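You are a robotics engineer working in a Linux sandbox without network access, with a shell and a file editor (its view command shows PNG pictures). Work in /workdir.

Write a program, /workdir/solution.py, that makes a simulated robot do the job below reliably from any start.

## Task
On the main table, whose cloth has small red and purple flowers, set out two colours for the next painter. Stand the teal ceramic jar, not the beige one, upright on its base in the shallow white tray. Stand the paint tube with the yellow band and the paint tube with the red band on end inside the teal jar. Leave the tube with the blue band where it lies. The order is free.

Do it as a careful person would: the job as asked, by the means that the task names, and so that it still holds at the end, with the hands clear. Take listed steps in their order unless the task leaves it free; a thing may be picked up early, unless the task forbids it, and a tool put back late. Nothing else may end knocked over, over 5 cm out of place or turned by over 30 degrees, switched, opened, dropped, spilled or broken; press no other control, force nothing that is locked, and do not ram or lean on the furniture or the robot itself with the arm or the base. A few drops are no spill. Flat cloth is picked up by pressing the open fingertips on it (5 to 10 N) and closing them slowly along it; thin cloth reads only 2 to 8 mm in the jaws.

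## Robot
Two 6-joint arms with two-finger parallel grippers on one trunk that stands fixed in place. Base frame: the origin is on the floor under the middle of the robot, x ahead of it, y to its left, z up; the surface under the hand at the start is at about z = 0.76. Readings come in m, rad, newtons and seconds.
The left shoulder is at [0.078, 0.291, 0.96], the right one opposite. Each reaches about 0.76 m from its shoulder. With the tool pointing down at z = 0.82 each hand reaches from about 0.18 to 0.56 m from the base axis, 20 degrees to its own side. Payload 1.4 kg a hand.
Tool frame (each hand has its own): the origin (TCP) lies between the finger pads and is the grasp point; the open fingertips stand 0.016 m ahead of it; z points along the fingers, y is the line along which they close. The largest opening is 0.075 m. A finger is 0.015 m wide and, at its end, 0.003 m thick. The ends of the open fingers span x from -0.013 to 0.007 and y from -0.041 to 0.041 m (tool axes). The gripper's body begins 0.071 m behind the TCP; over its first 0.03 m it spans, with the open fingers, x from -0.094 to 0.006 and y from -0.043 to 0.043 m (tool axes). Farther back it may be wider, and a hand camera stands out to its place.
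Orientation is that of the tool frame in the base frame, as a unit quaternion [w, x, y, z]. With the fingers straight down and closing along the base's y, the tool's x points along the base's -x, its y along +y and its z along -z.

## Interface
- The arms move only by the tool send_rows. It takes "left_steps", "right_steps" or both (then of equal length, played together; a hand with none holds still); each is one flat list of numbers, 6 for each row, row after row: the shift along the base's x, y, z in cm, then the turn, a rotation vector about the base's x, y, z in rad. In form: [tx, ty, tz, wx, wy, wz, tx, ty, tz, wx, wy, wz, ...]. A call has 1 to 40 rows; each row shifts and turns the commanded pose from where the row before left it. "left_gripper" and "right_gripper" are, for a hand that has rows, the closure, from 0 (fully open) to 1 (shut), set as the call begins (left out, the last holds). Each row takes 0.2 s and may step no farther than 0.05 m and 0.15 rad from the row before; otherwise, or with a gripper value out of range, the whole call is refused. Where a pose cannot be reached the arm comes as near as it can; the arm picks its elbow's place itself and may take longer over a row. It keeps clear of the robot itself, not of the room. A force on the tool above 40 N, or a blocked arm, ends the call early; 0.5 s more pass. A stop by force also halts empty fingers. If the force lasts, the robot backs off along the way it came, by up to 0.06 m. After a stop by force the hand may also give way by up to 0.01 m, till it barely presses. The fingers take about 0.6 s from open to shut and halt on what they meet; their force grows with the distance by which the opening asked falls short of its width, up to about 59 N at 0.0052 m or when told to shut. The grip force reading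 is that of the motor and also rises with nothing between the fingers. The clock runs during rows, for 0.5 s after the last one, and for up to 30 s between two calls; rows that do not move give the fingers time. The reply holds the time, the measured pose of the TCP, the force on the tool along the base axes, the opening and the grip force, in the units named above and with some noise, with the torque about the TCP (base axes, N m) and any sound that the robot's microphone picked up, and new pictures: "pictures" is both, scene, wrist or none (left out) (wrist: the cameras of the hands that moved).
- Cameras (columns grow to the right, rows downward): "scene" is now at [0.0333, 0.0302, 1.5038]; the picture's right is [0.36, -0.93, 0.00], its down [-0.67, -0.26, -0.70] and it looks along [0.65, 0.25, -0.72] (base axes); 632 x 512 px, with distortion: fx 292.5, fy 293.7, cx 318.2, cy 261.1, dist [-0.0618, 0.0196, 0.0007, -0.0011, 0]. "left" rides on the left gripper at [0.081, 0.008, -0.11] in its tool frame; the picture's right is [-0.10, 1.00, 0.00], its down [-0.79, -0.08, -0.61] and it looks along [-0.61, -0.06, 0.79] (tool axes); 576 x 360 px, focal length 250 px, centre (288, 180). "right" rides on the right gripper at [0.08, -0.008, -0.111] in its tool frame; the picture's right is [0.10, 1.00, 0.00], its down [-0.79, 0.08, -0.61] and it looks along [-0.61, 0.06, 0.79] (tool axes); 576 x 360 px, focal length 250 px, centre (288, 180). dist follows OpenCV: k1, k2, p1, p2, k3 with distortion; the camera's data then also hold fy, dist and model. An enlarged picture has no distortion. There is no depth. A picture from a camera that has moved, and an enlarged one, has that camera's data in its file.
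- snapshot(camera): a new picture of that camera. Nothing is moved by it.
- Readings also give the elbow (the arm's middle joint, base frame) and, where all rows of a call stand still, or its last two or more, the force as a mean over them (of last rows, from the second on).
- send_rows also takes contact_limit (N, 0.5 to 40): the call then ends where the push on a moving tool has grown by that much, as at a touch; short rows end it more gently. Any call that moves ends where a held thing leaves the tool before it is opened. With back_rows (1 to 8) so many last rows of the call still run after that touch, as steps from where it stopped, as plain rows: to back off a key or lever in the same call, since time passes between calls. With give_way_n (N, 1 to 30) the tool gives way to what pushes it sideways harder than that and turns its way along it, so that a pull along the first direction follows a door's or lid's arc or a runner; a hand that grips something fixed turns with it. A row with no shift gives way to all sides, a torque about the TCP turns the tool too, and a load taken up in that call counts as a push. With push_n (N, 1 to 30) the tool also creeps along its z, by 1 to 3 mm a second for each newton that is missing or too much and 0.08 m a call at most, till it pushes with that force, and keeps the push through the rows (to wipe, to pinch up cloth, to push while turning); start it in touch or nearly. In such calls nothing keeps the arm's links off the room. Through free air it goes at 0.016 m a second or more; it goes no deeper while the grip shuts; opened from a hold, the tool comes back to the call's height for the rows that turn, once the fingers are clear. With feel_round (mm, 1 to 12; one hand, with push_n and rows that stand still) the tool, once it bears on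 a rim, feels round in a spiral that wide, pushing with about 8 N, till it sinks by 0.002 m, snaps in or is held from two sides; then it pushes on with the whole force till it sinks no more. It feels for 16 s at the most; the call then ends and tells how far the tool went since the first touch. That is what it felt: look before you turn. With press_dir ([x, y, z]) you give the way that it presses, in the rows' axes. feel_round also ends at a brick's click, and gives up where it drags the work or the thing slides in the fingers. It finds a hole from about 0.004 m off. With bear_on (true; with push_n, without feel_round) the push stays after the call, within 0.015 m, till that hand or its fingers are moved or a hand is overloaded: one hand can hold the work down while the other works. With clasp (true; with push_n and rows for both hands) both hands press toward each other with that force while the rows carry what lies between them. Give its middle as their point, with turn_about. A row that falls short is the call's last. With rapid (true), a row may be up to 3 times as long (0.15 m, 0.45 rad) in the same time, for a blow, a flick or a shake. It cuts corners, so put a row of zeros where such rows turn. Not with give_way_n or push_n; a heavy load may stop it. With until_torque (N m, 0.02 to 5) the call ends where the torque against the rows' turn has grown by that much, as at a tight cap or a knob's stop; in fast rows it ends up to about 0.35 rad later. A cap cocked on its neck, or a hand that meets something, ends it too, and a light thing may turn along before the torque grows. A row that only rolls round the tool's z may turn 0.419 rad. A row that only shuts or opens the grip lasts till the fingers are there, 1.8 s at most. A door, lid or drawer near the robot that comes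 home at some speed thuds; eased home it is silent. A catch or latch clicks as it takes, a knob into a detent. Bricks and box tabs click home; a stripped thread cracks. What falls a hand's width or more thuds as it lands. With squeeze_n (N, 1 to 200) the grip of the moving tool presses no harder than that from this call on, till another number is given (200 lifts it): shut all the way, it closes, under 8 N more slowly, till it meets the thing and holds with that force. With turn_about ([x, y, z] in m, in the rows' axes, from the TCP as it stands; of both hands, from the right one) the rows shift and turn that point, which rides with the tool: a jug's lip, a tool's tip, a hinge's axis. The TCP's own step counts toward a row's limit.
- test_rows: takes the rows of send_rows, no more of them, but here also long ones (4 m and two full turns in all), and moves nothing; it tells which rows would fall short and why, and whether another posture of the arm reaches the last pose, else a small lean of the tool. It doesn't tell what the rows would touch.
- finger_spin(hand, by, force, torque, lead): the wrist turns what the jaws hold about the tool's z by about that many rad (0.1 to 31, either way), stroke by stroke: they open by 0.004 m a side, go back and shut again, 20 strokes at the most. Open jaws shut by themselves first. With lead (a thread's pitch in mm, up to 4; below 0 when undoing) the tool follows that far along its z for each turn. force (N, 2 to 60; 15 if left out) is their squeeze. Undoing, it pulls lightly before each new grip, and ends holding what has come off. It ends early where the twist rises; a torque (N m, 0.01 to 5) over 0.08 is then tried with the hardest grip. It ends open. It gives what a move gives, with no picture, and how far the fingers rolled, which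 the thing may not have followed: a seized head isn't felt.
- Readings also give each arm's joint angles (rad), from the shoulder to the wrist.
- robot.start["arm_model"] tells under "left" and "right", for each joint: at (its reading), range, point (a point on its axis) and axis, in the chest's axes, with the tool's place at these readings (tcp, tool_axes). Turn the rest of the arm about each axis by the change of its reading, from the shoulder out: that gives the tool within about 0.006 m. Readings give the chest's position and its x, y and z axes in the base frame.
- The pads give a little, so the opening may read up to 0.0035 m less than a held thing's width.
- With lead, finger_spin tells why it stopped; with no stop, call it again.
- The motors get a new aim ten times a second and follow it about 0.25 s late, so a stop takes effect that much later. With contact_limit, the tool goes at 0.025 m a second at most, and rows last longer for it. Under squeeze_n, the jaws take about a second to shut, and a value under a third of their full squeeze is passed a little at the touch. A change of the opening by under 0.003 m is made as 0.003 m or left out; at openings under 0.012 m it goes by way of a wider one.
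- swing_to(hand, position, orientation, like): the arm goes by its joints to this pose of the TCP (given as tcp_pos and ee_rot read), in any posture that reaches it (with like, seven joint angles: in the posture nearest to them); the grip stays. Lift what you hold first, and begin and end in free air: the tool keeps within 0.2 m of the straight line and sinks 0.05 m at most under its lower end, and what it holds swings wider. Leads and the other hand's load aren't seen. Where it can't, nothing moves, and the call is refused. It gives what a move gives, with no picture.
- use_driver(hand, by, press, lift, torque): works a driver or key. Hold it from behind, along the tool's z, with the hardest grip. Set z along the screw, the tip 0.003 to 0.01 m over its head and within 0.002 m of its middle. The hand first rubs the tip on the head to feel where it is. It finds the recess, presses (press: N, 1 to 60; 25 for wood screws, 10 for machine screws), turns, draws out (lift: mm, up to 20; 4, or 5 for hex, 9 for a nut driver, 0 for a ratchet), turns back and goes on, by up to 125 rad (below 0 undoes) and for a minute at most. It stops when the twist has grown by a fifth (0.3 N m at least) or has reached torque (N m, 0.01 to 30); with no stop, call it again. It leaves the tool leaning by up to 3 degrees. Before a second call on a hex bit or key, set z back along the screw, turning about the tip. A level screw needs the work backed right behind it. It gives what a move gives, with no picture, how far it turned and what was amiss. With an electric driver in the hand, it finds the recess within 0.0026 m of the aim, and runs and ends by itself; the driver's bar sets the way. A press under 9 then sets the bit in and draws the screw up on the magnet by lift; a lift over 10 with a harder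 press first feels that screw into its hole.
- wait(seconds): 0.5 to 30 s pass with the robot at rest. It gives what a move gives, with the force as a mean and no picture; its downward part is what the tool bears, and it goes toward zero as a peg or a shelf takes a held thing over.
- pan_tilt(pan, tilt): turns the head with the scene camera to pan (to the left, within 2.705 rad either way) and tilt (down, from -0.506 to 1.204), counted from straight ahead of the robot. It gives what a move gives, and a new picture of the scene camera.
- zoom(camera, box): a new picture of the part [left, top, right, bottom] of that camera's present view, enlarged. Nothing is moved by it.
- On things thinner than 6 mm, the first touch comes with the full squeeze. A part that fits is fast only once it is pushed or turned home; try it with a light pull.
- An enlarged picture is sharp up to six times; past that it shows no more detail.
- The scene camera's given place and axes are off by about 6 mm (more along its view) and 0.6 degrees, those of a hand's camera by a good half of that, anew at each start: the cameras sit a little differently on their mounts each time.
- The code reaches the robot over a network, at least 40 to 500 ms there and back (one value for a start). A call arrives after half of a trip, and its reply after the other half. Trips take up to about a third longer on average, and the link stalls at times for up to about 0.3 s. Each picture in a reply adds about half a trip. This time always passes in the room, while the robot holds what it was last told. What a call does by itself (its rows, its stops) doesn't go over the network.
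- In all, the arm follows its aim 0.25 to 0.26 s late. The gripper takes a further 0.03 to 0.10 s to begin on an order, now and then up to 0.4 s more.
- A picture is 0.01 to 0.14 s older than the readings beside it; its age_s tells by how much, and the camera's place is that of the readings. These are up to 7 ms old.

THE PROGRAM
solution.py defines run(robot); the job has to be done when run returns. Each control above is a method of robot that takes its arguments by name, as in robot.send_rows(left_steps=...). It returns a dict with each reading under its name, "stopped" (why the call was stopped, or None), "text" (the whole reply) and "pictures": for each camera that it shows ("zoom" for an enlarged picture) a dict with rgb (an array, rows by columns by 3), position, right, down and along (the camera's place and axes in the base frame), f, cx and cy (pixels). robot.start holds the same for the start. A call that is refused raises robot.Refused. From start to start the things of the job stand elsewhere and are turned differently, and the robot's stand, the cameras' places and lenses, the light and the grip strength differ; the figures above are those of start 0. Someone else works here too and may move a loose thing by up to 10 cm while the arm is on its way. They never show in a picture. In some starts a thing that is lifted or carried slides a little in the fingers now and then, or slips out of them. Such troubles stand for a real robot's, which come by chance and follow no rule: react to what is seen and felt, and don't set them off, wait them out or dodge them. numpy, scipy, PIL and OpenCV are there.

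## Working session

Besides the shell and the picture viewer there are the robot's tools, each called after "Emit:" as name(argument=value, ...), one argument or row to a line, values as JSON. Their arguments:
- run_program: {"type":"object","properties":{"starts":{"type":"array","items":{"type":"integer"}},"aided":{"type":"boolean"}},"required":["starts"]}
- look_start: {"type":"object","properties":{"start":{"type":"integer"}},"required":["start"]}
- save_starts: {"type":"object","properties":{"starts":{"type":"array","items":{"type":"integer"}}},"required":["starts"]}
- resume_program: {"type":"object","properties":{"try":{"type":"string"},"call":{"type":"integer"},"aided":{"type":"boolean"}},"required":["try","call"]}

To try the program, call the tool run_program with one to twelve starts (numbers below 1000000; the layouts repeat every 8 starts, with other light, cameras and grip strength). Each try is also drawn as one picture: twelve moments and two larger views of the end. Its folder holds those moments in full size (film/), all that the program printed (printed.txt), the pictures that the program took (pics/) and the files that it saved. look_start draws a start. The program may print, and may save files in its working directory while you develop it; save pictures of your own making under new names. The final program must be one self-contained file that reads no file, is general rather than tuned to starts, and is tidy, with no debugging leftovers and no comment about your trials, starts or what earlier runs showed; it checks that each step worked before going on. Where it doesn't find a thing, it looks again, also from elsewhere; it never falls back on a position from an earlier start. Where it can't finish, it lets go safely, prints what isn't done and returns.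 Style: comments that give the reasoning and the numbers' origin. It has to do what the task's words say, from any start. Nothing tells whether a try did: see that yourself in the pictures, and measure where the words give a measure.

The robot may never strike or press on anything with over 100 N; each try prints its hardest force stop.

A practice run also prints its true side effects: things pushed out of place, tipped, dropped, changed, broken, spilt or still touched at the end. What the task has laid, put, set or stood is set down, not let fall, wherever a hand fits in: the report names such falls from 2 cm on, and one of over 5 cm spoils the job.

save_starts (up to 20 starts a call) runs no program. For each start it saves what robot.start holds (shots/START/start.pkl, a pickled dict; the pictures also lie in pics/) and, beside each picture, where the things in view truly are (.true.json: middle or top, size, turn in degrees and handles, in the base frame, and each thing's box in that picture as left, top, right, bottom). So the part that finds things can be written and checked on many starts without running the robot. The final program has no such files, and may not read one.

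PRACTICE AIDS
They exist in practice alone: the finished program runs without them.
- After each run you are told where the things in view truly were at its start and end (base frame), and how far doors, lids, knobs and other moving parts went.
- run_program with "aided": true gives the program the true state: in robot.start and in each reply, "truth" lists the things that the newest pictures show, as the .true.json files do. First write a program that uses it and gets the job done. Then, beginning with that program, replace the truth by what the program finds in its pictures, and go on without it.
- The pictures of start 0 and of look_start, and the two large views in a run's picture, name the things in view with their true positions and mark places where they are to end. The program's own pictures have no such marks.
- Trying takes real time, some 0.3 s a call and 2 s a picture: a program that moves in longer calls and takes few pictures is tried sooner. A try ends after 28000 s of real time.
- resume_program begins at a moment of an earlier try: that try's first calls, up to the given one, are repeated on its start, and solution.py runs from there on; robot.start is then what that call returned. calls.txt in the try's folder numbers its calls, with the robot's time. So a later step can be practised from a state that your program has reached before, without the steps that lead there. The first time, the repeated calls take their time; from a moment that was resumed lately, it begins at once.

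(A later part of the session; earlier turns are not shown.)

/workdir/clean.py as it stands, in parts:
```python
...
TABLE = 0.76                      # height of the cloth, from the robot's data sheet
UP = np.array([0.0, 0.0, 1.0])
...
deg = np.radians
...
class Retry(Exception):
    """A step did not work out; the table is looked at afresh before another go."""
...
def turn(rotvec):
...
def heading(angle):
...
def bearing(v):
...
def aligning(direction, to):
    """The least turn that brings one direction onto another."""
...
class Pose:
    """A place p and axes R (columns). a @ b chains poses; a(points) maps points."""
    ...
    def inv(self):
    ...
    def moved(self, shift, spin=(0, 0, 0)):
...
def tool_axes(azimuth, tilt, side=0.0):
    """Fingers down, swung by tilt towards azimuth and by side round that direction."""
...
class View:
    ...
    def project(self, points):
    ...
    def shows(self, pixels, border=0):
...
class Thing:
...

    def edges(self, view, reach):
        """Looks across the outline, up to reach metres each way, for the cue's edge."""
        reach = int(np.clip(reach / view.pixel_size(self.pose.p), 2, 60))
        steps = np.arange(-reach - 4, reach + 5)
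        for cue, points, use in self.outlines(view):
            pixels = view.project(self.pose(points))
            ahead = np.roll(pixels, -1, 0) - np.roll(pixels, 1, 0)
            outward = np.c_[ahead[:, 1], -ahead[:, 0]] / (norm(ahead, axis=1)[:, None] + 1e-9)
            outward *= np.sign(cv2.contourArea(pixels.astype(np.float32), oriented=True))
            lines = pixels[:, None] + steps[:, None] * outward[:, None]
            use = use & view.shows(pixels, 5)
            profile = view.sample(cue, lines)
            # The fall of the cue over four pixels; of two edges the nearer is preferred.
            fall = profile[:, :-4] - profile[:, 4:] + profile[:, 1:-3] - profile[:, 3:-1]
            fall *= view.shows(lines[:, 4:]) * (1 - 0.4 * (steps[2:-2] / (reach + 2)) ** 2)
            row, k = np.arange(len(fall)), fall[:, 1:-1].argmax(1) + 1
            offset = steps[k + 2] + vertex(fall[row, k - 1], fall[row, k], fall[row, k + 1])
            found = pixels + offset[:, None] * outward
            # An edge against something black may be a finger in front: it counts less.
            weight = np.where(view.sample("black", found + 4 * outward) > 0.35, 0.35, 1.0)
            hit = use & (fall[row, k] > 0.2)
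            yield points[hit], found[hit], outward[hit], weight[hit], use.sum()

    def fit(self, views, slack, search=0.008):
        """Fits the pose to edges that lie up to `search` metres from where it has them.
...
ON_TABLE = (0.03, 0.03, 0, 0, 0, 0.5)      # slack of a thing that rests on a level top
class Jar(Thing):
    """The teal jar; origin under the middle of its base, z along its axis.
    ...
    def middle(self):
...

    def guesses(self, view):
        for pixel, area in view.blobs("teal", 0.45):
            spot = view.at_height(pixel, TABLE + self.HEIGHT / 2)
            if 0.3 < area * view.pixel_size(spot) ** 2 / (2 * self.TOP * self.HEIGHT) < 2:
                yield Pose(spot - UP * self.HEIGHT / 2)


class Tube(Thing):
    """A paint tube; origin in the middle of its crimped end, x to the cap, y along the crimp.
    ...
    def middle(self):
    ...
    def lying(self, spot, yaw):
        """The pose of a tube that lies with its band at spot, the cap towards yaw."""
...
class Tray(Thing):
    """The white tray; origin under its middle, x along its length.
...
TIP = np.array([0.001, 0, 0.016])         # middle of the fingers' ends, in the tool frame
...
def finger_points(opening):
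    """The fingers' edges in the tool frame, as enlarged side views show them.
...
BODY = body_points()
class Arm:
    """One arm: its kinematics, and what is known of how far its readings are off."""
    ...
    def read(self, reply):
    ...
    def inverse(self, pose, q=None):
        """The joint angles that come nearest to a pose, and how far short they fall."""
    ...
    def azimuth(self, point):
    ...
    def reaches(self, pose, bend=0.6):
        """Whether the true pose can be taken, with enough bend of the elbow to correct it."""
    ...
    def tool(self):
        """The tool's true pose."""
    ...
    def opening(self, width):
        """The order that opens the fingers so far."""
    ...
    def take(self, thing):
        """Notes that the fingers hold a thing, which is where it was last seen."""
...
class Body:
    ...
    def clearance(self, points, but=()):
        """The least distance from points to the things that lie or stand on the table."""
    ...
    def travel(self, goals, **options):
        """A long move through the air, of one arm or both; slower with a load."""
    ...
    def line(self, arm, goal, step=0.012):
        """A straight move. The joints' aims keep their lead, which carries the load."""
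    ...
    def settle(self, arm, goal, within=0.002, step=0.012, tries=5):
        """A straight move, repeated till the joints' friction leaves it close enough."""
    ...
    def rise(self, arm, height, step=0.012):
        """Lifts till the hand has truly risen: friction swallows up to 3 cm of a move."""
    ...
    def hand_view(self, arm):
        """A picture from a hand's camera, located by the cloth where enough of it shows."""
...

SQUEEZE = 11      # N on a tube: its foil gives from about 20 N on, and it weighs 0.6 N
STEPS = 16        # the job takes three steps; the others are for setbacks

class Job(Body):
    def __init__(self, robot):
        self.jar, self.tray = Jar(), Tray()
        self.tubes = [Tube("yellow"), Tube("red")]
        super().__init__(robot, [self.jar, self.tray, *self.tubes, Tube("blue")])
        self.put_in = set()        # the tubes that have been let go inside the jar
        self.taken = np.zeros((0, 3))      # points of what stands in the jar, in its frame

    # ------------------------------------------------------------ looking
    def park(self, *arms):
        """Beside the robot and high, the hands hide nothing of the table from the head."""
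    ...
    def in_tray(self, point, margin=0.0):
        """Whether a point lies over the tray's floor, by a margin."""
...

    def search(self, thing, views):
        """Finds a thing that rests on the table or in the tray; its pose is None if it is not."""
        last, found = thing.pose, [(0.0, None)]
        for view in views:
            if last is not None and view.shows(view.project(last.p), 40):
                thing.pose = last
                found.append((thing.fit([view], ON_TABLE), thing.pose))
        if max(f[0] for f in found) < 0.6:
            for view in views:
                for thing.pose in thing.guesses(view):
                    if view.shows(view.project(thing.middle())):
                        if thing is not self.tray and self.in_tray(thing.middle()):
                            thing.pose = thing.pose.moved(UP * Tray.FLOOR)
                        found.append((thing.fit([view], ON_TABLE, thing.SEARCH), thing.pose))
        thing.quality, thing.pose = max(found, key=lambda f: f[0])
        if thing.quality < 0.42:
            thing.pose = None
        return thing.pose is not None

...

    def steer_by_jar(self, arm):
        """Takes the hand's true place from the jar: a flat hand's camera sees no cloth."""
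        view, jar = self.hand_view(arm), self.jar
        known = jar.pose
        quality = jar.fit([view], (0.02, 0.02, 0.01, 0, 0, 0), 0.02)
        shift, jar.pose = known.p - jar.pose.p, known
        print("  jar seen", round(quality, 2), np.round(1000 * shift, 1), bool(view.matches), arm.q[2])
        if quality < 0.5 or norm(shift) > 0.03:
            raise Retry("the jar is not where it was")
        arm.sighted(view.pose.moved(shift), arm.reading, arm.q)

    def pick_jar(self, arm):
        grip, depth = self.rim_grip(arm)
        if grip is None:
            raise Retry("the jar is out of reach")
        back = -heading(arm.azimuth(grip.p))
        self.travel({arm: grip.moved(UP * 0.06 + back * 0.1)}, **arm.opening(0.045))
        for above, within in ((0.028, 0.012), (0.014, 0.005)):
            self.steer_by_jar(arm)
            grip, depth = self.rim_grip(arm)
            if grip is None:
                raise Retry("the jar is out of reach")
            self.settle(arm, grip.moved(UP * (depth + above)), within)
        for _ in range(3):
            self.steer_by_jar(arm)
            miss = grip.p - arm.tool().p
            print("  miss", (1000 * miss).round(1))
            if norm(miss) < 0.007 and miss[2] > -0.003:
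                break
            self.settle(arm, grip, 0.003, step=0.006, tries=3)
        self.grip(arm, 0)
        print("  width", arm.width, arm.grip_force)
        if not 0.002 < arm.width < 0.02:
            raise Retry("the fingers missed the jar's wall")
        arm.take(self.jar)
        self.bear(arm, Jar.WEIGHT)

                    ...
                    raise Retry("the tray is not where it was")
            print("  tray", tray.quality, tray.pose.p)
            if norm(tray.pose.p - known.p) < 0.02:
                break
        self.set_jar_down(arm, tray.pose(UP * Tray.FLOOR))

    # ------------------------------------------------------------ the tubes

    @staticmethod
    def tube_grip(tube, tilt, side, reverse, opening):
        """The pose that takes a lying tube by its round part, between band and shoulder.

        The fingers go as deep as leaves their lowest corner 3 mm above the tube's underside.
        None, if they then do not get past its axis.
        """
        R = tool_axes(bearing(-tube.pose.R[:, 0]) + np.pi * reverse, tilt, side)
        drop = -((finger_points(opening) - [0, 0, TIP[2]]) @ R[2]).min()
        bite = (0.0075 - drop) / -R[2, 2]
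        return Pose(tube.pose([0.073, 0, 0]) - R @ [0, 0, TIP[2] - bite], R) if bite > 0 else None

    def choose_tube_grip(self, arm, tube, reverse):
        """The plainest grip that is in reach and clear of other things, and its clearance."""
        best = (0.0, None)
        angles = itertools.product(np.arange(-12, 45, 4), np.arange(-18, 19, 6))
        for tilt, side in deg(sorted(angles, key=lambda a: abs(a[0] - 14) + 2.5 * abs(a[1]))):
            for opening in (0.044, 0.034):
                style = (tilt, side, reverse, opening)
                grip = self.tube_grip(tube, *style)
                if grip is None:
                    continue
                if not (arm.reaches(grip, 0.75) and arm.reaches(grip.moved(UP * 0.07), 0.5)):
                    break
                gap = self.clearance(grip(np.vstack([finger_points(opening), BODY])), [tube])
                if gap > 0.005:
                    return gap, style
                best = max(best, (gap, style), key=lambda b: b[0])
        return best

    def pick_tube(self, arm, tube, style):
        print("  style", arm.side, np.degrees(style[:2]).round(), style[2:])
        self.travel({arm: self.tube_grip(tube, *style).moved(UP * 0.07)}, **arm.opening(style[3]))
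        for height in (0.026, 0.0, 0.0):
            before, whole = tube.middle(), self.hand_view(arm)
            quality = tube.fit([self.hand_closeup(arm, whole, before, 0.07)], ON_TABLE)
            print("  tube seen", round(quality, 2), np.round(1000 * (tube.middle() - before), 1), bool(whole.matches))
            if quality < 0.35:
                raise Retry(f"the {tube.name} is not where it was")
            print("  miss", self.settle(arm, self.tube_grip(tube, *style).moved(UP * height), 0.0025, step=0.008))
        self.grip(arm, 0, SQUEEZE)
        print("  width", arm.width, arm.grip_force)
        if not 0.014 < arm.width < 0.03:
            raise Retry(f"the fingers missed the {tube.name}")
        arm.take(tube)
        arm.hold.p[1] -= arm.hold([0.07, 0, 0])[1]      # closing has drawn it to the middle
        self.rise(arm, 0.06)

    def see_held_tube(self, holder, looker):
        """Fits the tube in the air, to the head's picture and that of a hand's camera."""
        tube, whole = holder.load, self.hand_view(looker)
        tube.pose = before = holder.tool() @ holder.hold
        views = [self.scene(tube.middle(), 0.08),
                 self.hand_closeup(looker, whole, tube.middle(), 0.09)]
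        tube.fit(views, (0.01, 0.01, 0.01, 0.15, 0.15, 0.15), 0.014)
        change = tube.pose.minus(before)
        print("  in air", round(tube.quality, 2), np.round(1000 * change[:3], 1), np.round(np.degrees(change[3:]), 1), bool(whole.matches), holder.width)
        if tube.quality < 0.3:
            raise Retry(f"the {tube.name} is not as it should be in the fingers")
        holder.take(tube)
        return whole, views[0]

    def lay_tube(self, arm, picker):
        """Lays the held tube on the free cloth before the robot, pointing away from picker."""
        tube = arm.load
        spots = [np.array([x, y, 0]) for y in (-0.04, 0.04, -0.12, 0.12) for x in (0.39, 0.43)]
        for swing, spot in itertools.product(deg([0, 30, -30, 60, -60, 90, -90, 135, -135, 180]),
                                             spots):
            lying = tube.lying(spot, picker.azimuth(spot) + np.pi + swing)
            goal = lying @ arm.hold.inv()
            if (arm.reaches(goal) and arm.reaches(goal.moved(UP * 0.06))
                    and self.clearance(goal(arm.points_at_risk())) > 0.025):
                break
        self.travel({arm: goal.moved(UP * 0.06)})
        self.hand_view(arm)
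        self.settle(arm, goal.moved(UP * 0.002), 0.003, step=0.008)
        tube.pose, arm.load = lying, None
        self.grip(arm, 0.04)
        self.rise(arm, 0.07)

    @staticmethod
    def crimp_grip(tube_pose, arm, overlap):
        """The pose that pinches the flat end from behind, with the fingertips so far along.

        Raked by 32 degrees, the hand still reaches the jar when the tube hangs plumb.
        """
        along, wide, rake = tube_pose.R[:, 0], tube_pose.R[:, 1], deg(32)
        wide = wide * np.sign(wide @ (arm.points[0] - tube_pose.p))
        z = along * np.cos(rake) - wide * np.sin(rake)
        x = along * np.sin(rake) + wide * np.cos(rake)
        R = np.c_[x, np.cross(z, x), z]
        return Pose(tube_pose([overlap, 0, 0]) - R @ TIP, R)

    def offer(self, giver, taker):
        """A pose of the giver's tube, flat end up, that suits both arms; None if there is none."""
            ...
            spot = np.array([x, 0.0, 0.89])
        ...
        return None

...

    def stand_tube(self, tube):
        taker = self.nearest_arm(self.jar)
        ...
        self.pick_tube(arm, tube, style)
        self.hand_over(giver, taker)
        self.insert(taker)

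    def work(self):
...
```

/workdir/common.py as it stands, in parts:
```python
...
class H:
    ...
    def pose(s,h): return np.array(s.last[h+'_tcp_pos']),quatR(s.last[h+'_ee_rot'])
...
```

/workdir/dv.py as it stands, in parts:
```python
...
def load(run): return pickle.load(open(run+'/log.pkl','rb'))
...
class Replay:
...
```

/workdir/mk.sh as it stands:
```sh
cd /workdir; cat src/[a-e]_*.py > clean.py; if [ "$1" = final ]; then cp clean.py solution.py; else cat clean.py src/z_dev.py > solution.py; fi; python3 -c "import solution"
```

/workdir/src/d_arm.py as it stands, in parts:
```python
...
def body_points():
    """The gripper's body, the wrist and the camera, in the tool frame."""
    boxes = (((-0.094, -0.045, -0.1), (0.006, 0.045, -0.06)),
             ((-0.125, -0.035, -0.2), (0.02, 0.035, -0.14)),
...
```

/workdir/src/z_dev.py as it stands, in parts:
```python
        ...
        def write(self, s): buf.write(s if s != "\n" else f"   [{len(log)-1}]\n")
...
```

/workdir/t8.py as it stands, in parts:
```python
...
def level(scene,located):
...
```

```bash
cd /workdir && cat > t21.py <<'E'
import pickle,numpy as np,time
from clean import *
np.set_printoptions(precision=2,suppress=True,linewidth=170)
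S=pickle.load(open('shots/1/start.pkl','rb'))
L,Rr=Arm(S,'left'),Arm(S,'right')
tube=Tube('yellow'); tube.pose=tube.lying(np.array([0.5,0,0]),np.pi)
def G(s,rake):
    d,n=np.array([-1.,0,0]),-UP
    z,x=d*np.cos(rake)-n*np.sin(rake),d*np.sin(rake)+n*np.cos(rake)
    R=np.c_[x,np.cross(z,x),z]; return Pose([s,0,0]-R@TIP,R)
for rev,s,gt in ((0,0.055,14),(0,0.055,40),(1,0.048,14),(1,0.048,-10),(1,0.048,35)):
    R=tool_axes(np.pi*rev,deg(gt)); g=Pose(tube.pose([s,0,0])-R@[0,0,TIP[2]-0.004],R); hold=g.inv()@tube.pose
    gg=G(0.078,deg(29))
    a=(tube.pose@gg)(np.vstack([finger_points(0.04),BODY])); b=g(np.vstack([finger_points(0.04),BODY]))
    D=cKDTree(a).query(b)[0]; nf=len(finger_points(0.04))
    print('rev',rev,gt,'gap fingers',round(D[:nf].min(),3),'body',round(D[nf:].min(),3))
    res=[]
    t0=time.time()
    for x,y,z,tilt,swing in itertools.product((0.32,0.38),(0.0,0.07),(0.93,0.99),(10,25,40,55),(-0.4,0,0.4,0.8)):
        spot=np.array([x,y,z]); R=tool_axes(L.azimuth(spot)+swing,deg(tilt)); T=Pose(spot-R@TIP,R)
        gp=T@gg.inv()@hold.inv()
        if L.reaches(T,0.8) and Rr.reaches(gp,0.8):
            q=Rr.inverse(gp)[0]; ql=L.inverse(T)[0]
            res.append((round(min((q-Rr.low).min(),(Rr.high-q).min(),(ql-L.low).min(),(L.high-ql).min()),2),x,y,z,tilt,swing,q,round(gp(BODY)[:,2].min(),3),round((gp@Rr.mount).R[2,2],2)))
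    print(len(res),time.time()-t0)
    for r in sorted(res,key=lambda r:-r[0])[:7]: print('   ',*r)
E
python3 t21.py
```

```text
rev 0 14 gap fingers 0.014 body 0.03
28 3.4358420372009277
    0.51 0.38 0.0 0.93 55 -0.4 [0.36 0.67 1.51 1.02 0.77 1.49] 0.892 -0.99
    0.48 0.38 0.0 0.93 40 -0.4 [0.33 0.78 1.53 1.   0.51 1.39] 0.86 -0.92
    0.41 0.38 0.07 0.93 40 -0.4 [0.48 0.97 1.17 1.13 0.51 1.43] 0.86 -0.92
    0.37 0.38 0.07 0.93 55 -0.4 [0.5  0.88 1.15 1.16 0.77 1.51] 0.892 -0.99
    0.35 0.32 0.0 0.93 40 -0.4 [0.38 0.48 2.05 0.49 0.51 1.71] 0.86 -0.92
    0.35 0.32 0.0 0.99 40 -0.4 [0.38 0.35 1.96 0.72 0.51 1.71] 0.92 -0.92
    0.35 0.38 0.0 0.99 40 -0.4 [0.33 0.68 1.43 1.19 0.51 1.39] 0.92 -0.92
rev 0 40 gap fingers 0.008 body 0.002
42 3.1460788249969482
    0.56 0.38 0.0 0.93 25 -0.4 [0.37 0.69 1.54 0.97 0.7  1.5 ] 0.881 -0.97
    0.48 0.38 0.0 0.93 40 -0.4 [0.42 0.62 1.49 1.03 0.96 1.58] 0.912 -1.0
    0.43 0.38 0.07 0.93 25 -0.4 [0.52 0.89 1.18 1.11 0.7  1.52] 0.881 -0.97
    0.41 0.38 0.0 0.93 55 -0.4 [0.49 0.58 1.41 1.13 1.22 1.65] 0.945 -0.95
    0.38 0.38 0.07 0.93 10 -0.4 [0.5  0.98 1.2  1.07 0.44 1.45] 0.853 -0.89
    0.36 0.32 0.0 0.93 55 0 [0.57 0.53 1.49 1.18 1.23 1.42] 0.945 -0.95
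    0.36 0.38 0.0 0.99 25 -0.4 [0.37 0.61 1.41 1.17 0.7  1.5 ] 0.941 -0.97
rev 1 14 gap fingers 0.018 body 0.066
9 3.923966407775879
    0.27 0.32 0.07 0.93 55 -0.4 [ 0.57  0.52  1.82  0.4   0.3  -1.15] 0.842 0.37
    0.27 0.32 0.07 0.99 55 -0.4 [ 0.57  0.42  1.7   0.61  0.3  -1.15] 0.902 0.37
    0.26 0.32 0.0 0.93 55 -0.4 [ 0.41  0.35  2.06  0.41  0.29 -1.24] 0.842 0.37
    0.26 0.32 0.0 0.99 55 -0.4 [ 0.41  0.24  1.94  0.64  0.29 -1.24] 0.902 0.37
    0.25 0.38 0.0 0.93 55 -0.4 [ 0.35  0.73  1.44  1.2   0.29 -1.81] 0.842 0.37
    0.23 0.38 0.07 0.93 55 -0.4 [ 0.5   0.93  1.08  1.3   0.28 -1.75] 0.842 0.37
    0.14 0.38 0.0 0.99 55 -0.4 [ 0.35  0.67  1.31  1.4   0.29 -1.81] 0.902 0.37
rev 1 -10 gap fingers 0.006 body 0.02
26 3.4585678577423096
    0.7 0.32 0.0 0.93 55 -0.4 [ 0.55  0.29  1.89  0.69  0.73 -1.21] 0.9 -0.04
    0.62 0.32 0.0 0.99 55 -0.4 [ 0.55  0.23  1.72  0.92  0.73 -1.21] 0.96 -0.04
    0.58 0.32 0.07 0.93 55 -0.4 [ 0.69  0.49  1.61  0.76  0.73 -1.19] 0.9 -0.04
    0.55 0.32 0.07 0.99 55 -0.4 [ 0.69  0.45  1.43  0.98  0.73 -1.19] 0.96 -0.04
    0.49 0.38 0.0 0.93 55 -0.4 [ 0.47  0.58  1.46  1.04  0.7  -1.48] 0.9 -0.04
    0.44 0.32 0.07 0.93 40 -0.4 [ 0.63  0.5   1.75  0.52  0.47 -1.16] 0.861 0.22
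    0.44 0.32 0.07 0.99 40 -0.4 [ 0.63  0.42  1.61  0.74  0.47 -1.16] 0.921 0.22
rev 1 35 gap fingers 0.021 body 0.085
0 4.0350799560546875
```

```bash
cd /workdir && python3 - <<'E'
import re
s=open('src/e_job.py').read()
a=s.index('    @staticmethod\n    def tube_grip'); b=s.index('    def choose_tube_grip')
s=s[:a]+'''    @staticmethod
    def tube_grip(tube, tilt, side, reverse, opening):
        """The pose that takes a lying tube by its band, where it balances.

        The fingers go as deep as leaves their lowest corner 2.5 mm above the tube's underside.
        None, if they then do not get past its axis.
        """
        R = tool_axes(bearing(-tube.pose.R[:, 0]) + np.pi * reverse, tilt, side)
        drop = -((finger_points(opening) - [0, 0, TIP[2]]) @ R[2]).min()
        bite = (0.0065 - drop) / -R[2, 2]
        return Pose(tube.middle() - R @ [0, 0, TIP[2] - bite], R) if bite > 0 else None

'''+s[b:]
s=s.replace('''        if not 0.014 < arm.width < 0.03:
            raise Retry(f"the fingers missed the {tube.name}")
        arm.take(tube)
        arm.hold.p[1] -= arm.hold([0.07, 0, 0])[1]      # closing has drawn it to the middle
''','''        if not 0.02 < arm.width < 0.033:
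            raise Retry(f"the fingers missed the {tube.name}")
        arm.take(tube)
        arm.hold.p[1] -= arm.tool().inv()(tube.middle())[1]      # closing has centred it
''')
a=s.index('    @staticmethod\n    def crimp_grip'); b=s.index('    def stand_tube')
s=s[:a]+'''    @staticmethod
    def shoulder_grip(rake, twist, short=0.0):
        """The pose, in the tube's frame, that holds it from the cap's end, 7 mm past the shoulder.

        On the thinner cap or crimp the fingers' squeeze is not held to its limit. With no
        twist, the camera faces the side that lay on the cloth, away from the giving hand.
        """
        R = turn([twist, 0, 0]) @ turn([0, rake, 0]) @ np.c_[-UP, [0, -1, 0], [-1, 0, 0]]
        return Pose([Tube.SHOULDER - 0.007 + short, 0, 0] - R @ TIP, R)

    def offer(self, giver, taker):
        """A pose of the giver's tube, cap up, that suits both arms, and the taker's rake and twist.

        The rake is the least at which the taker still reaches the jar with the tube hanging.
        """
        floor = self.jar.pose(UP * 0.09)
        for rake in deg(np.arange(29, 46, 2)):
            R = tool_axes(taker.azimuth(floor), rake - LEAN)
            if taker.reaches(Pose(floor - R @ TIP, R), 0.7):
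                break
        hand = np.vstack([finger_points(0.04), BODY])
        for twist in deg([0, 25, -25, 50, -50]):
            grip = self.shoulder_grip(rake, twist)
            if cKDTree(giver.hold.inv()(hand)).query(grip(BODY))[0].min() < 0.018:
                continue
            for tilt, swing, x, z in itertools.product(deg([42, 30, 54]), (0.4, 0.15, 0.65),
                                                       (0.38, 0.33), (0.93, 0.98)):
                spot = np.array([x, 0.0, z])
                taking = Pose(spot, tool_axes(taker.azimuth(spot) - swing * taker.sign, tilt))
                giving = taking @ grip.inv() @ giver.hold.inv()
                hands = np.vstack([giving(hand), taking(hand)])
                if (giver.reaches(giving, 0.8) and taker.reaches(taking, 0.8)
                        and hands[:, 2].min() > TABLE + 0.05 and self.clearance(hands) > 0.03):
                    print("  offer", np.degrees([rake, twist, tilt]).round(), swing, x, z)
                    return giving @ giver.hold, rake, twist
        return None

    def hand_over(self, giver, taker, offered, rake, twist):
        """The other hand takes the tube from its end: only so does it reach the jar's floor."""
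        tube = giver.load
        self.travel({giver: offered @ giver.hold.inv()})
        self.see_held_tube(giver, giver)
        self.travel({taker: tube.pose @ self.shoulder_grip(rake, twist, 0.07)}, **taker.opening(0.04))
        for short in (0.034, 0.0, 0.0):
            self.see_held_tube(giver, taker)
            print("  miss", self.settle(taker, tube.pose @ self.shoulder_grip(rake, twist, short), 0.002, 0.008))
        self.grip(taker, 0, SQUEEZE)
        print("  width", taker.width, taker.grip_force, giver.width, giver.grip_force)
        if not 0.02 < taker.width < 0.028:
            self.grip(taker, 0.04)
            self.line(taker, tube.pose @ self.shoulder_grip(rake, twist, 0.07))
            self.park(taker)
            raise Retry(f"the other hand got no hold on the {tube.name}")
        taker.take(tube)
        giver.load = None
        self.grip(giver, 0.05)
        self.line(giver, giver.tool().moved(-0.07 * giver.tool().R[:, 2]), 0.015)
        self.park(giver)

    def hanging(self, arm, foot, lean):
        """The tool's pose that has the held tube's flat end at foot, and its cap ahead of it.

        High up, where the arm's reach is shorter, the tube leans less or the other way.
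        """
        azimuth = arm.azimuth(foot)
        for lean in lean - deg(np.arange(0, 30, 2)):
            R = tool_axes(azimuth, deg(25))
            R = aligning(R @ arm.hold.R[:, 0], UP + heading(azimuth) * np.tan(lean)) @ R
            pose = Pose(foot - R @ arm.hold.p, R)
            if arm.reaches(pose, 0.7):
                return pose
        raise Retry("the jar is out of reach")

    def into_jar(self, arm, height):
        """The tool's pose on the way down into the jar, with the tube so high above its floor.

        At the end the fingers are in the middle of the mouth. The first tube, let go, tips to
        the far wall; the second leans more, so that its foot comes down before the first's.
        """
        lean = LEAN * (2 if self.inside else 1)
        foot = self.jar.pose(UP * (Jar.FLOOR + GAP))
        fingers = self.hanging(arm, foot, lean)(finger_points(arm.width))
        mouth = self.jar.pose(UP * Jar.HEIGHT)
        fingers = fingers[np.abs(fingers[:, 2] - mouth[2]) < 0.005, :2]
        if len(fingers):
            foot[:2] += mouth[:2] - cv2.minEnclosingCircle(np.float32(fingers * 1000))[0] / np.array(1000)
        return self.hanging(arm, foot + UP * (height - GAP), lean)

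    def insert(self, arm):
        tube, jar = arm.load, self.jar
        self.see_held_tube(arm, arm)
        self.travel({arm: self.into_jar(arm, Jar.HEIGHT + 0.035)})
        for height, within in ((Jar.HEIGHT + 0.008, 0.006), (0.07, 0.003), (0.04, 0.002), (GAP, 0.003)):
            known = jar.pose
            view = self.see_held_tube(arm, arm) if height > 0.05 else self.hand_view(arm)
            quality = jar.fit([view], ON_TABLE, 0.01)
            print("  jar", round(quality, 2), (1000 * (jar.pose.p - known.p)).round(1), bool(view.matches))
            if quality < 0.25:
                raise Retry("the jar is not where it was")
            print("  miss", self.settle(arm, self.into_jar(arm, height), within, 0.008, tries=3), arm.q[2])
        self.hand_view(arm)
        print("  foot", (1000 * jar.pose.inv()((arm.tool() @ arm.hold).p)).round(1))
        self.inside.add(tube)
        tube.pose = arm.load = None
        self.grip(arm, arm.width + 0.005)
        self.rise(arm, 0.07, 0.008)

'''+s[b:]
s=s.replace('''        holder.take(tube)
        return whole, views[0]
''','''        holder.take(tube)
        return whole
''')
s=s.replace("        self.hand_over(giver, taker)\n","        self.hand_over(giver, taker, *self.offer(giver, taker))\n")
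s=s.replace('''        self.put_in = set()        # the tubes that have been let go inside the jar
        self.taken = np.zeros((0, 3))      # points of what stands in the jar, in its frame
''','''        self.inside = set()        # the tubes that stand in the jar
''')
s=s.replace('''SQUEEZE = 11      # N on a tube: its foil gives from about 20 N on, and it weighs 0.6 N
''','''SQUEEZE = 10      # N on a tube: its foil gives from about 20 N on, and it weighs 0.6 N
LEAN = deg(4)     # of a tube as it is let go, so that it tips to a known side
GAP = 0.008       # under it then: any deeper, and the fingers would fill the jar's mouth
''')
s=s.replace('''        for above, within in ((0.028, 0.012), (0.014, 0.005)):
            self.steer_by_jar(arm)''','''        for above, within, doubt in ((0.028, 0.012, 0.02), (0.014, 0.005, 0.012)):
            self.steer_by_jar(arm, doubt)''')
s=s.replace('''        for _ in range(3):
            self.steer_by_jar(arm)
''','''        for _ in range(3):
            self.steer_by_jar(arm, 0.006)
''')
s=s.replace("def steer_by_jar(self, arm):","def steer_by_jar(self, arm, doubt):")
s=s.replace("quality = jar.fit([view], (0.02, 0.02, 0.01, 0, 0, 0), 0.02)","quality = jar.fit([view], (doubt, doubt, doubt / 2, 0, 0, 0), doubt)")
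s=s.replace('''                thing.pose = last
                found.append''','''                thing.pose = self.resting(thing, last)
                found.append''')
s=s.replace('''                for thing.pose in thing.guesses(view):
                    if view.shows(view.project(thing.middle())):
                        if thing is not self.tray and self.in_tray(thing.middle()):
                            thing.pose = thing.pose.moved(UP * Tray.FLOOR)
                        found.append(''','''                for guess in thing.guesses(view):
                    thing.pose = self.resting(thing, guess)
                    if view.shows(view.project(thing.middle())):
                        found.append(''')
s=s.replace('''    def search(self, thing, views):''','''    def resting(self, thing, pose):
        """The like pose in which the thing rests on the cloth, or on the tray's floor."""
        thing.pose = thing.level(pose)
        raised = thing is not self.tray and self.in_tray(thing.middle())
        return thing.pose.moved(UP * Tray.FLOOR * raised)

    def search(self, thing, views):''')
open('src/e_job.py','w').write(s)
s=open('src/c_things.py').read()
s=s.replace('''    def edges(self, view, reach):
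        """Looks across''','''    def level(self, pose):
        """The like pose in which it rests on the cloth."""
        return Pose([*pose.p[:2], TABLE], turn(UP * bearing(pose.R[:, 0])))

    def edges(self, view, reach):
        """Looks across''')
s=s.replace('''    def guesses(self, view):
        # Points on the upper side''','''    def level(self, pose):
        return self.lying(pose([np.mean(self.BAND), 0, 0]), bearing(pose.R[:, 0]))

    def guesses(self, view):
        # Points on the upper side''')
open('src/c_things.py','w').write(s)
E
bash mk.sh; python3 - <<'E'
import sys; sys.path.insert(0,'/workdir')
from clean import *
g=Job.shoulder_grip(deg(29),0); print(g.R.round(2),g.p,np.linalg.det(g.R))
E
```

```text
[[-0.48  0.   -0.87]
 [ 0.   -1.    0.  ]
 [-0.87  0.    0.48]] [ 0.09147872  0.         -0.00688233] 1.0
```

Emit:
run_program(
  starts=[1],
  aided=true,
)

```text
start 1: the program ran to its end; ended at 103 s after 59 calls; force stops 0; side effects: table tube is still touched; picture: runs/031_start1/film.png
truly, at the start (base frame, m): brush jar middle [0.78, 0.21, 0.825], turned 90.0 degrees; white paint tray top [0.58, 0.21, 0.763], turned 90.0 degrees; lemon yellow paint tube middle [0.518, 0.0, 0.771], turned -174.0 degrees; brush jar top [0.78, 0.21, 0.764], turned 90.0 degrees; cadmium red paint tube middle [0.518, -0.05, 0.771], turned 178.0 degrees; ultramarine paint tube middle [0.518, -0.099, 0.771], turned 170.0 degrees; paint tray middle [0.58, 0.21, 0.772], turned 90.0 degrees; drawing pencil middle [0.52, -0.29, 0.764], turned 110.0 degrees
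truly, at the end (base frame, m): brush jar middle [0.577, 0.212, 0.829], turned 82.0 degrees; white paint tray top [0.58, 0.21, 0.763], turned 90.0 degrees; lemon yellow paint tube middle [0.51, -0.004, 0.838], turned -174.0 degrees; brush jar top [0.577, 0.212, 0.768], turned 82.0 degrees; cadmium red paint tube middle [0.518, -0.05, 0.771], turned 178.0 degrees; ultramarine paint tube middle [0.518, -0.099, 0.771], turned 170.0 degrees; silk flower sprig middle [0.72, 0.0, 0.78], turned 100.0 degrees; paint tray middle [0.58, 0.21, 0.772], turned 90.0 degrees; red ink pad middle [0.74, -0.23, 0.767], turned 90.0 degrees; price card middle [0.68, -0.39, 0.76], turned 90.0 degrees
TypeError('Value after * must be an iterable, not NoneType')   [59]
```

```bash
cd /workdir && grep -v route runs/031_start1/out.txt | cut -c1-220 | tail -32; cat > t22.py <<'E'
from dv import *
import sys
L=load(sys.argv[1]); J=Job(Replay(L))
import io,contextlib
try:
    with contextlib.redirect_stdout(io.StringIO()): J.work()
except Exception as e: print(repr(e))
taker,giver=J.arms
print(giver.hold.p,giver.hold.R)
hand = np.vstack([finger_points(0.04), BODY])
for tw in (0,25,-25,50):
    print(tw,cKDTree(giver.hold.inv()(hand)).query(J.shoulder_grip(deg(29),deg(tw))(BODY))[0].min())
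grip=J.shoulder_grip(deg(29),0)
for tilt, swing, x, z in itertools.product(deg([42, 54]), (0.4, 0.65),(0.38,), (0.93,)):
    spot = np.array([x, 0.0, z])
    taking = Pose(spot, tool_axes(taker.azimuth(spot) - swing * taker.sign, tilt))
    giving = taking @ grip.inv() @ giver.hold.inv()
    hands = np.vstack([giving(hand), taking(hand)])
    print(tilt,swing,giver.inverse(giving),taker.inverse(taking),hands[:,2].min(),J.clearance(hands))
E
python3 t22.py runs/031_start1
```

```text
  survey tea [773. 224. 826.] 1 0.67; whi [571. 221. 772.] 90 0.75; yel [505.  12. 769.] -174 0.97; red [505. -37. 769.] 178 0.97; blu [505. -87. 769.] 171 0.96;   [7]
  mount left [-0.3  1.1  2.7]   [15]
  mount right [ 0.  -2.2  5.5]   [15]
  survey tea [765. 214. 826.] 28 0.81; whi [568. 213. 772.] 90 1.00; yel [503.   5. 769.] -174 0.97; red [504. -44. 769.] 178 0.97; blu [504. -93. 769.] 171 0.96;   [15]
  scene [-0.57 -0.36] 1.0165 4   [15]
  tilt 66.0 0.0161   [16]
  jar seen 0.85 [-10.1  -0.9   2. ] False 1.473   [18]
  tilt 69.0 0.0133   [18]
  jar seen 0.81 [ 2.6 -2.3  3.7] False 0.534   [20]
  tilt 68.0 0.0142   [20]
  jar seen 0.92 [-2.4  0.2 -7.1] False 0.571   [23]
  miss [ -0.8   0.8 -23.8]   [23]
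  jar seen 0.93 [0.5 0.6 0.6] False 0.616   [25]
  miss [-1.7  0.  -1.7]   [25]
  width 0.0067 53.4   [26]
  held 0.84 [ 17.  -1.   2.  91. -74.   0.] 0.0059   [30]
  head 0.73 [-17.   8.  -3. -15.  13.   0.] [0.7356 0.2243 0.8142] [-0.061  -0.0857  0.9945]   [31]
  held 0.99 [-10.   8.  -4. -28.  -5.   0.] 0.0059   [35]
  head 0.73 [ 5. -0.  1.  5. 50. -0.] [0.5668 0.2201 0.822 ] [0.0224 0.0208 0.9995]   [36]
  tray 0.79 [0.5681 0.2128 0.76  ]   [36]
  down [-2.  1. -4.  2. 10.  8.]   [39]
  survey tea [567. 216. 828.] 52 0.62; whi [568. 213. 772.] 90 0.78; yel [503.   4. 769.] -174 0.97; red [504. -44. 769.] 178 0.97; blu [504. -93. 769.] 171 0.96;   [46]
  style right [20.  0.] (False, 0.044)   [46]
  tube seen 0.96 [0.3 0.2 0. ] True   [49]
  miss 0.00044011477189546396   [51]
  tube seen 0.89 [0.4 0.1 0. ] True   [53]
  miss 0.001849690798600613   [54]
  tube seen 0.6 [ 0.2 -0.3 -0. ] True   [56]
  miss 0.0019768614523247587   [56]
  width 0.0263 11.9   [57]
   ['run:1390', 'run:1371', 'work:1364', 'stand_tube:1354']   [59]
TypeError('Value after * must be an iterable, not NoneType')   [59]
TypeError('Value after * must be an iterable, not NoneType')
[-0.0519 -0.0005  0.0312] [[ 0.9162  0.0102 -0.4007]
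 [ 0.0089 -0.9999 -0.0051]
 [-0.4007  0.0011 -0.9162]]
0 0.01290802792544521
25 0.0043240439484363725
-25 0.004558468792869517
50 0.0028324169028117793
0.7330382858376184 0.4 (array([0.3288, 0.7487, 1.5275, 0.9854, 0.6444, 1.4118]), np.float64(6.58246282301402e-07)) (array([ 0.6702,  0.2329,  1.8832,  0.3523,  1.2546, -0.3718]), np.float64(1.1382983622433593e-06)) 0.8626900634502297 0.08196057249170575
0.7330382858376184 0.65 (array([0.3329, 0.524 , 1.9214, 0.4797, 0.6569, 1.8325]), np.float64(2.6779789351923833e-05)) (array([ 0.6277,  0.2923,  1.789 ,  0.4888,  1.0831, -0.6297]), np.float64(3.047498878123169e-05)) 0.8626900634502297 0.09000842407288619
0.9424777960769379 0.4 (array([0.3566, 0.6689, 1.5052, 1.0226, 0.8501, 1.4788]), np.float64(4.216644213854553e-05)) (array([ 0.6292,  0.1431,  2.1196,  0.0064,  1.1539, -0.3278]), np.float64(7.376984514181186e-05)) 0.8903411451964406 0.1
0.9424777960769379 0.65 (array([0.3635, 0.4657, 1.8379, 0.6693, 0.865 , 1.8187]), np.float64(7.657123173486343e-06)) (array([ 0.5689,  0.2155,  2.0033,  0.1761,  0.9279, -0.5749]), np.float64(9.544769647533476e-05)) 0.8903411451964406 0.1
```

```bash
cd /workdir && python3 - <<'E'
s=open('src/e_job.py').read()
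a=s.index('    @staticmethod\n    def shoulder_grip'); b=s.index('        self.grip(taker, 0, SQUEEZE)')
s=s[:a]+'''    @staticmethod
    def shoulder_grip(rake, short=0.0):
        """The pose, in the tube's frame, that holds it from the cap's end, 7 mm past the shoulder.

        On the thinner cap or crimp the fingers' squeeze is not held to its limit. The hand is
        raked to the side that lay on the cloth, away from the giving hand.
        """
        R = turn([0, rake, 0]) @ np.c_[-UP, [0, -1, 0], [-1, 0, 0]]
        return Pose([Tube.SHOULDER - 0.007 + short, 0, 0] - R @ TIP, R)

    def offer(self, giver, taker):
        """A pose of the giver's tube, cap up, that suits both arms, and the taker's rake.

        Raked by 25 degrees the fingers fit the jar's mouth best; a far jar asks for more.
        """
        spot, hand = self.jar.pose(UP * 0.09), np.vstack([finger_points(0.04), BODY])
        for least in deg(np.arange(25, 44, 2)):
            R = tool_axes(taker.azimuth(spot), least)
            if taker.reaches(Pose(spot - R @ TIP, R), 0.7):
                break
        for rake in least + LEAN + deg([0, 2, 4]):
            grip = self.shoulder_grip(rake)
            if cKDTree(giver.hold.inv()(hand)).query(grip(BODY))[0].min() < 0.018:
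                continue
            for tilt, swing, x, z in itertools.product(deg([42, 30, 54]), (0.4, 0.15, 0.65),
                                                       (0.38, 0.33), (0.93, 0.98)):
                spot = np.array([x, 0.0, z])
                taking = Pose(spot, tool_axes(taker.azimuth(spot) - swing * taker.sign, tilt))
                giving = taking @ grip.inv() @ giver.hold.inv()
                hands = np.vstack([giving(hand), taking(hand)])
                if (giver.reaches(giving, 0.8) and taker.reaches(taking, 0.8)
                        and hands[:, 2].min() > TABLE + 0.05 and self.clearance(hands) > 0.03):
                    print("  offer", np.degrees([rake, tilt]).round(), swing, x, z)
                    return giving @ giver.hold, rake
        return None

    def hand_over(self, giver, taker, offered, rake):
        """The other hand takes the tube from its end: only so does it reach the jar's floor."""
        tube = giver.load
        self.travel({giver: offered @ giver.hold.inv()})
        self.see_held_tube(giver, giver)
        self.travel({taker: tube.pose @ self.shoulder_grip(rake, 0.07)}, **taker.opening(0.04))
        for short in (0.034, 0.0, 0.0):
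            self.see_held_tube(giver, taker)
            print("  miss", self.settle(taker, tube.pose @ self.shoulder_grip(rake, short), 0.002, 0.008))
'''+s[b:]
s=s.replace("self.shoulder_grip(rake, twist, 0.07)","self.shoulder_grip(rake, 0.07)")
open('src/e_job.py','w').write(s)
s=open('src/d_arm.py').read()
s=s.replace("boxes = (((-0.094, -0.045, -0.1), (0.006, 0.045, -0.06)),","boxes = (((-0.094, -0.043, -0.101), (0.006, 0.043, -0.071)),")
open('src/d_arm.py','w').write(s)
E
bash mk.sh
```

```text
(no output)
```

Emit:
run_program(
  starts=[1],
  aided=true,
)

```text
start 1: the program ran to its end; ended at 253 s after 156 calls; force stops 0; side effects: table tube broken; table tube broken; table tube is still touched; picture: runs/032_start1/film.png
truly, at the start (base frame, m): brush jar middle [0.78, 0.21, 0.825], turned 90.0 degrees; white paint tray top [0.58, 0.21, 0.763], turned 90.0 degrees; lemon yellow paint tube middle [0.518, 0.0, 0.771], turned -174.0 degrees; brush jar top [0.78, 0.21, 0.764], turned 90.0 degrees; cadmium red paint tube middle [0.518, -0.05, 0.771], turned 178.0 degrees; ultramarine paint tube middle [0.518, -0.099, 0.771], turned 170.0 degrees; paint tray middle [0.58, 0.21, 0.772], turned 90.0 degrees; drawing pencil middle [0.52, -0.29, 0.764], turned 110.0 degrees
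truly, at the end (base frame, m): brush jar middle [0.58, 0.212, 0.829], turned 89.0 degrees; white paint tray top [0.58, 0.21, 0.763], turned 90.0 degrees; lemon yellow paint tube middle [0.601, 0.209, 0.818], turned -2.0 degrees; brush jar top [0.58, 0.212, 0.768], turned 89.0 degrees; cadmium red paint tube middle [0.393, -0.022, 0.885], turned 107.0 degrees; ultramarine paint tube middle [0.518, -0.099, 0.771], turned 170.0 degrees; drawing pencil middle [0.52, -0.29, 0.764], turned 110.0 degrees; paint tray middle [0.58, 0.21, 0.772], turned 90.0 degrees; silk flower sprig middle [0.72, 0.0, 0.78], turned 100.0 degrees; red ink pad middle [0.74, -0.23, 0.767], turned 90.0 degrees
Retry('the other hand got no hold on the red tube')   [156]
```

```bash
cd /workdir && grep -v route runs/032_start1/out.txt | cut -c1-200 | tail -62
```

```text
  jar seen 0.97 [0.4 0.1 0.2] False 0.679   [24]
  miss [-2.3 -0.  -2.5]   [24]
  width 0.0059 52.7   [25]
  held 0.82 [ 11.  -7.   3.  48. -29.  -0.] 0.0056   [29]
  head 0.73 [-14.   9.  -3. -14.   0.  -0.] [0.7373 0.2197 0.8136] [-0.0254 -0.0439  0.9987]   [30]
  held 0.82 [ 0.  1. -0.  7. -3.  0.] 0.0056   [34]
  head 0.73 [ -4.   6.  -1. -21.  28.  -0.] [0.5674 0.2193 0.8235] [0.008  0.0133 0.9999]   [35]
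  tray 0.76 [0.5683 0.213  0.76  ]   [35]
  down [-1.  1. -2. -2.  2.  6.]   [39]
  survey tea [569. 215. 828.] 48 0.67; whi [568. 213. 772.] 91 0.76; yel [504.   5. 769.] -174 0.97; red [504. -44. 769.] 179 0.97; blu [504. -93. 769.] 171 0.96;   [46]
  style right [20.  0.] (False, 0.044)   [46]
  tube seen 0.93 [0.3 0.1 0. ] True   [49]
  miss 0.0024132286541738435   [52]
  tube seen 0.89 [0.3 0.  0. ] True   [54]
  miss 0.001827732411663571   [56]
  tube seen 0.59 [ 0.2 -0.   0. ] True   [58]
  miss 0.0022952015535023743   [60]
  width 0.0258 10.9   [61]
  offer [29. 42.] 0.4 0.38 0.93   [63]
  in air 0.81 [-1.7  3.2 -0.9] [-0.1 -1.  -5.3] True 0.0249   [67]
  in air 0.76 [-0.4 -1.6  0.7] [-0.7 -0.8 -4.2] True 0.0249   [71]
  miss 0.001399799613602496   [75]
  in air 0.74 [-0.6 -0.5  0.3] [-0.3  0.5 -1.5] True 0.0249   [78]
  miss 0.0017349082834098688   [79]
  in air 0.61 [ 0.2  0.8 -0.4] [ 1.2 -0.  -0. ] True 0.0249   [82]
  miss 0.0018228200318140817   [84]
  width 0.0204 10.2 0.0227 6.9   [85]
  in air 0.67 [ 2.4 -1.8  0.6] [ 0.3 -2.7 -5.5] True 0.0204   [91]
  in air 0.55 [ 0.8 -0.3 -1.2] [ 0.7  0.7 -2. ] True 0.0204   [95]
  jar 0.81 [-0.3  0.1  0. ] True   [95]
  miss 0.0015645150069255374 0.841   [96]
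  in air 0.59 [-1.  -1.1 -0.4] [-1.2  1.2 -0.5] True 0.0204   [99]
  jar 0.51 [-0.4  0.6  0. ] True   [99]
  miss 0.0005829326881085741 0.887   [100]
  jar 0.62 [ 0.4 -0.6  0. ] True   [101]
  miss 0.0026572684596218575 0.967   [104]
  jar 0.59 [-0.7  0.   0. ] True   [105]
  miss 0.0013351181448523774 1.089   [106]
  foot [ 6.4 -2.8 13.4]   [107]
  peek 0.4225352112676056   [113]
  in jar yellow 32.589982294017986   [113]
  in jar red 0.0   [113]
  survey tea [569. 215. 828.] 48 0.68; whi [568. 213. 772.] 90 0.76; red [504. -44. 769.] 178 0.97; blu [504. -93. 769.] 171 0.96;   [118]
  style right [16.  0.] (False, 0.044)   [118]
  tube seen 0.99 [ 0.2 -0.1  0. ] True   [121]
  miss 0.0005305472935614252   [123]
  tube seen 0.97 [ 0.4 -0.   0. ] True   [125]
  miss 0.0011791046497867188   [126]
  tube seen 0.83 [ 0.4  0.1 -0. ] True   [128]
  miss 0.0021180576225017195   [128]
  width 0.0269 6.4   [129]
  offer [29. 42.] 0.4 0.38 0.93   [131]
  in air 0.76 [ 0.   0.4 -1. ] [-0.   0.4 -0.1] True 0.0269   [135]
  in air 0.77 [0.4 0.8 1.7] [ 0.4 -1.  -0.8] True 0.0269   [139]
  miss 0.001822620569776956   [141]
  in air 0.68 [-0.8 -0.6 -0.9] [-0.4  1.1  0.7] True 0.0269   [144]
  miss 0.0013964776128030762   [145]
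  in air 0.56 [ 0.7  0.5 -0.1] [ 0.6 -0.7  0.1] True 0.0269   [148]
  miss 0.0018459116300250079   [152]
  width 0.0199 6.2 0.0232 6.1   [153]
   ['run:1389', 'run:1370', 'work:1363', 'stand_tube:1353', 'hand_over:1291']   [156]
Retry('the other hand got no hold on the red tube')   [156]
```

View /workdir/runs/032_start1/film.png

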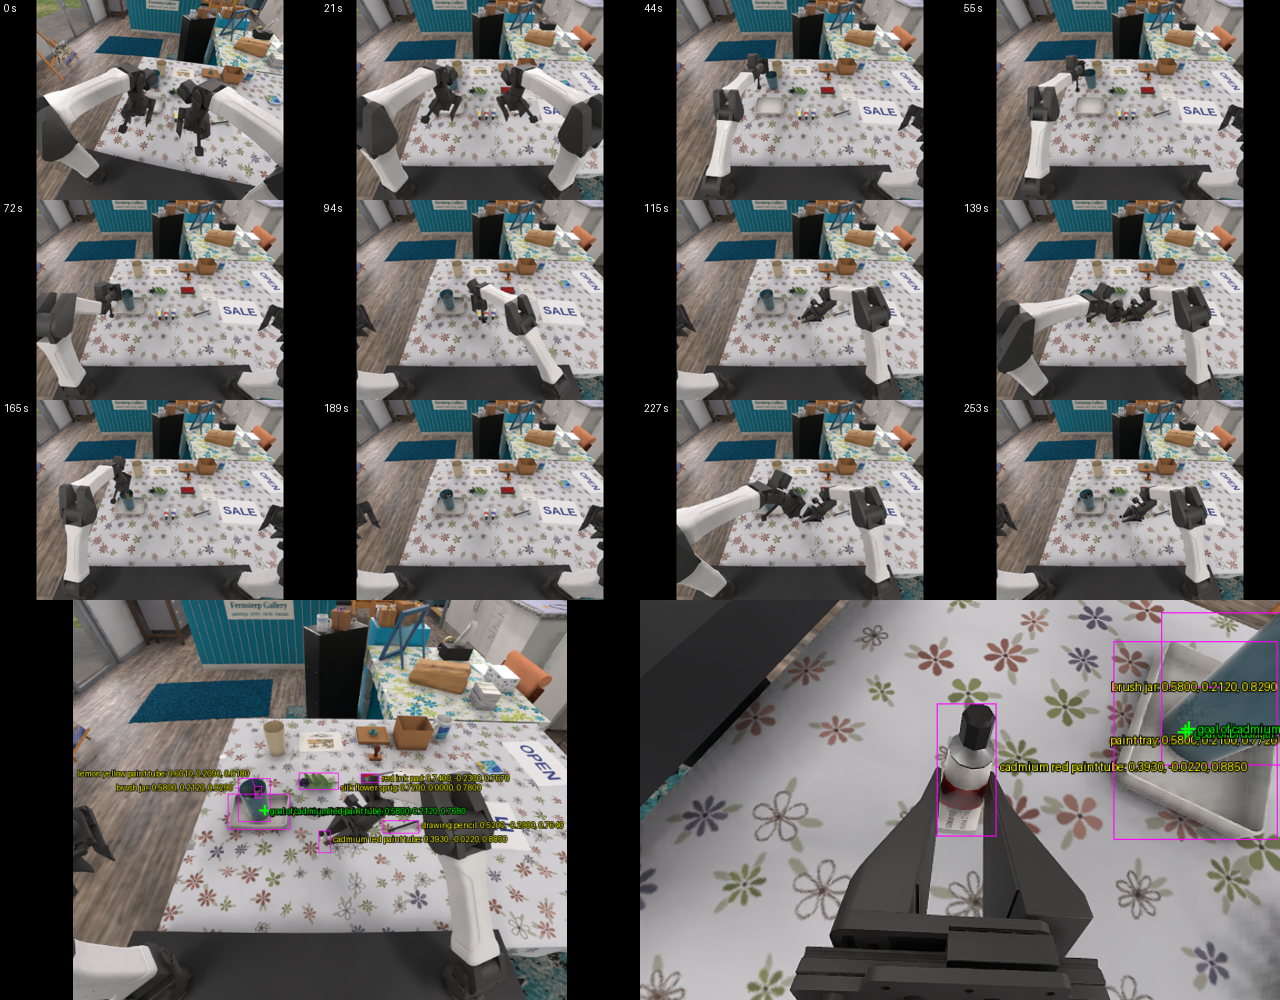

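```bash
cd /workdir && cat > solution.py <<'E'
def run(robot):
    z=[0.0]*6
    def tr(r): print(r['left_tcp_pos'],r['left_width'],r['left_finger_force'],r['right_tcp_pos'],r['right_width'],r['right_finger_force'],r['stopped'],[(t.get('centre'),t.get('tilt')) for t in r.get('truth',[]) if 'yellow' in t['name']])
    def g(side='left',**k):
        r=robot.send_rows(**{side+'_steps':z*k.pop('n',4)},**k); tr(r); return r
    def look():
        robot.zoom(camera='left',box=[200,110,376,220]); robot.zoom(camera='right',box=[200,90,376,200])
    g(n=1,pictures='both'); look()
    g(left_gripper=1,squeeze_n=4,n=1,pictures='both'); look()
    g(n=2,pictures='both')
E
```

```text
(no output)
```

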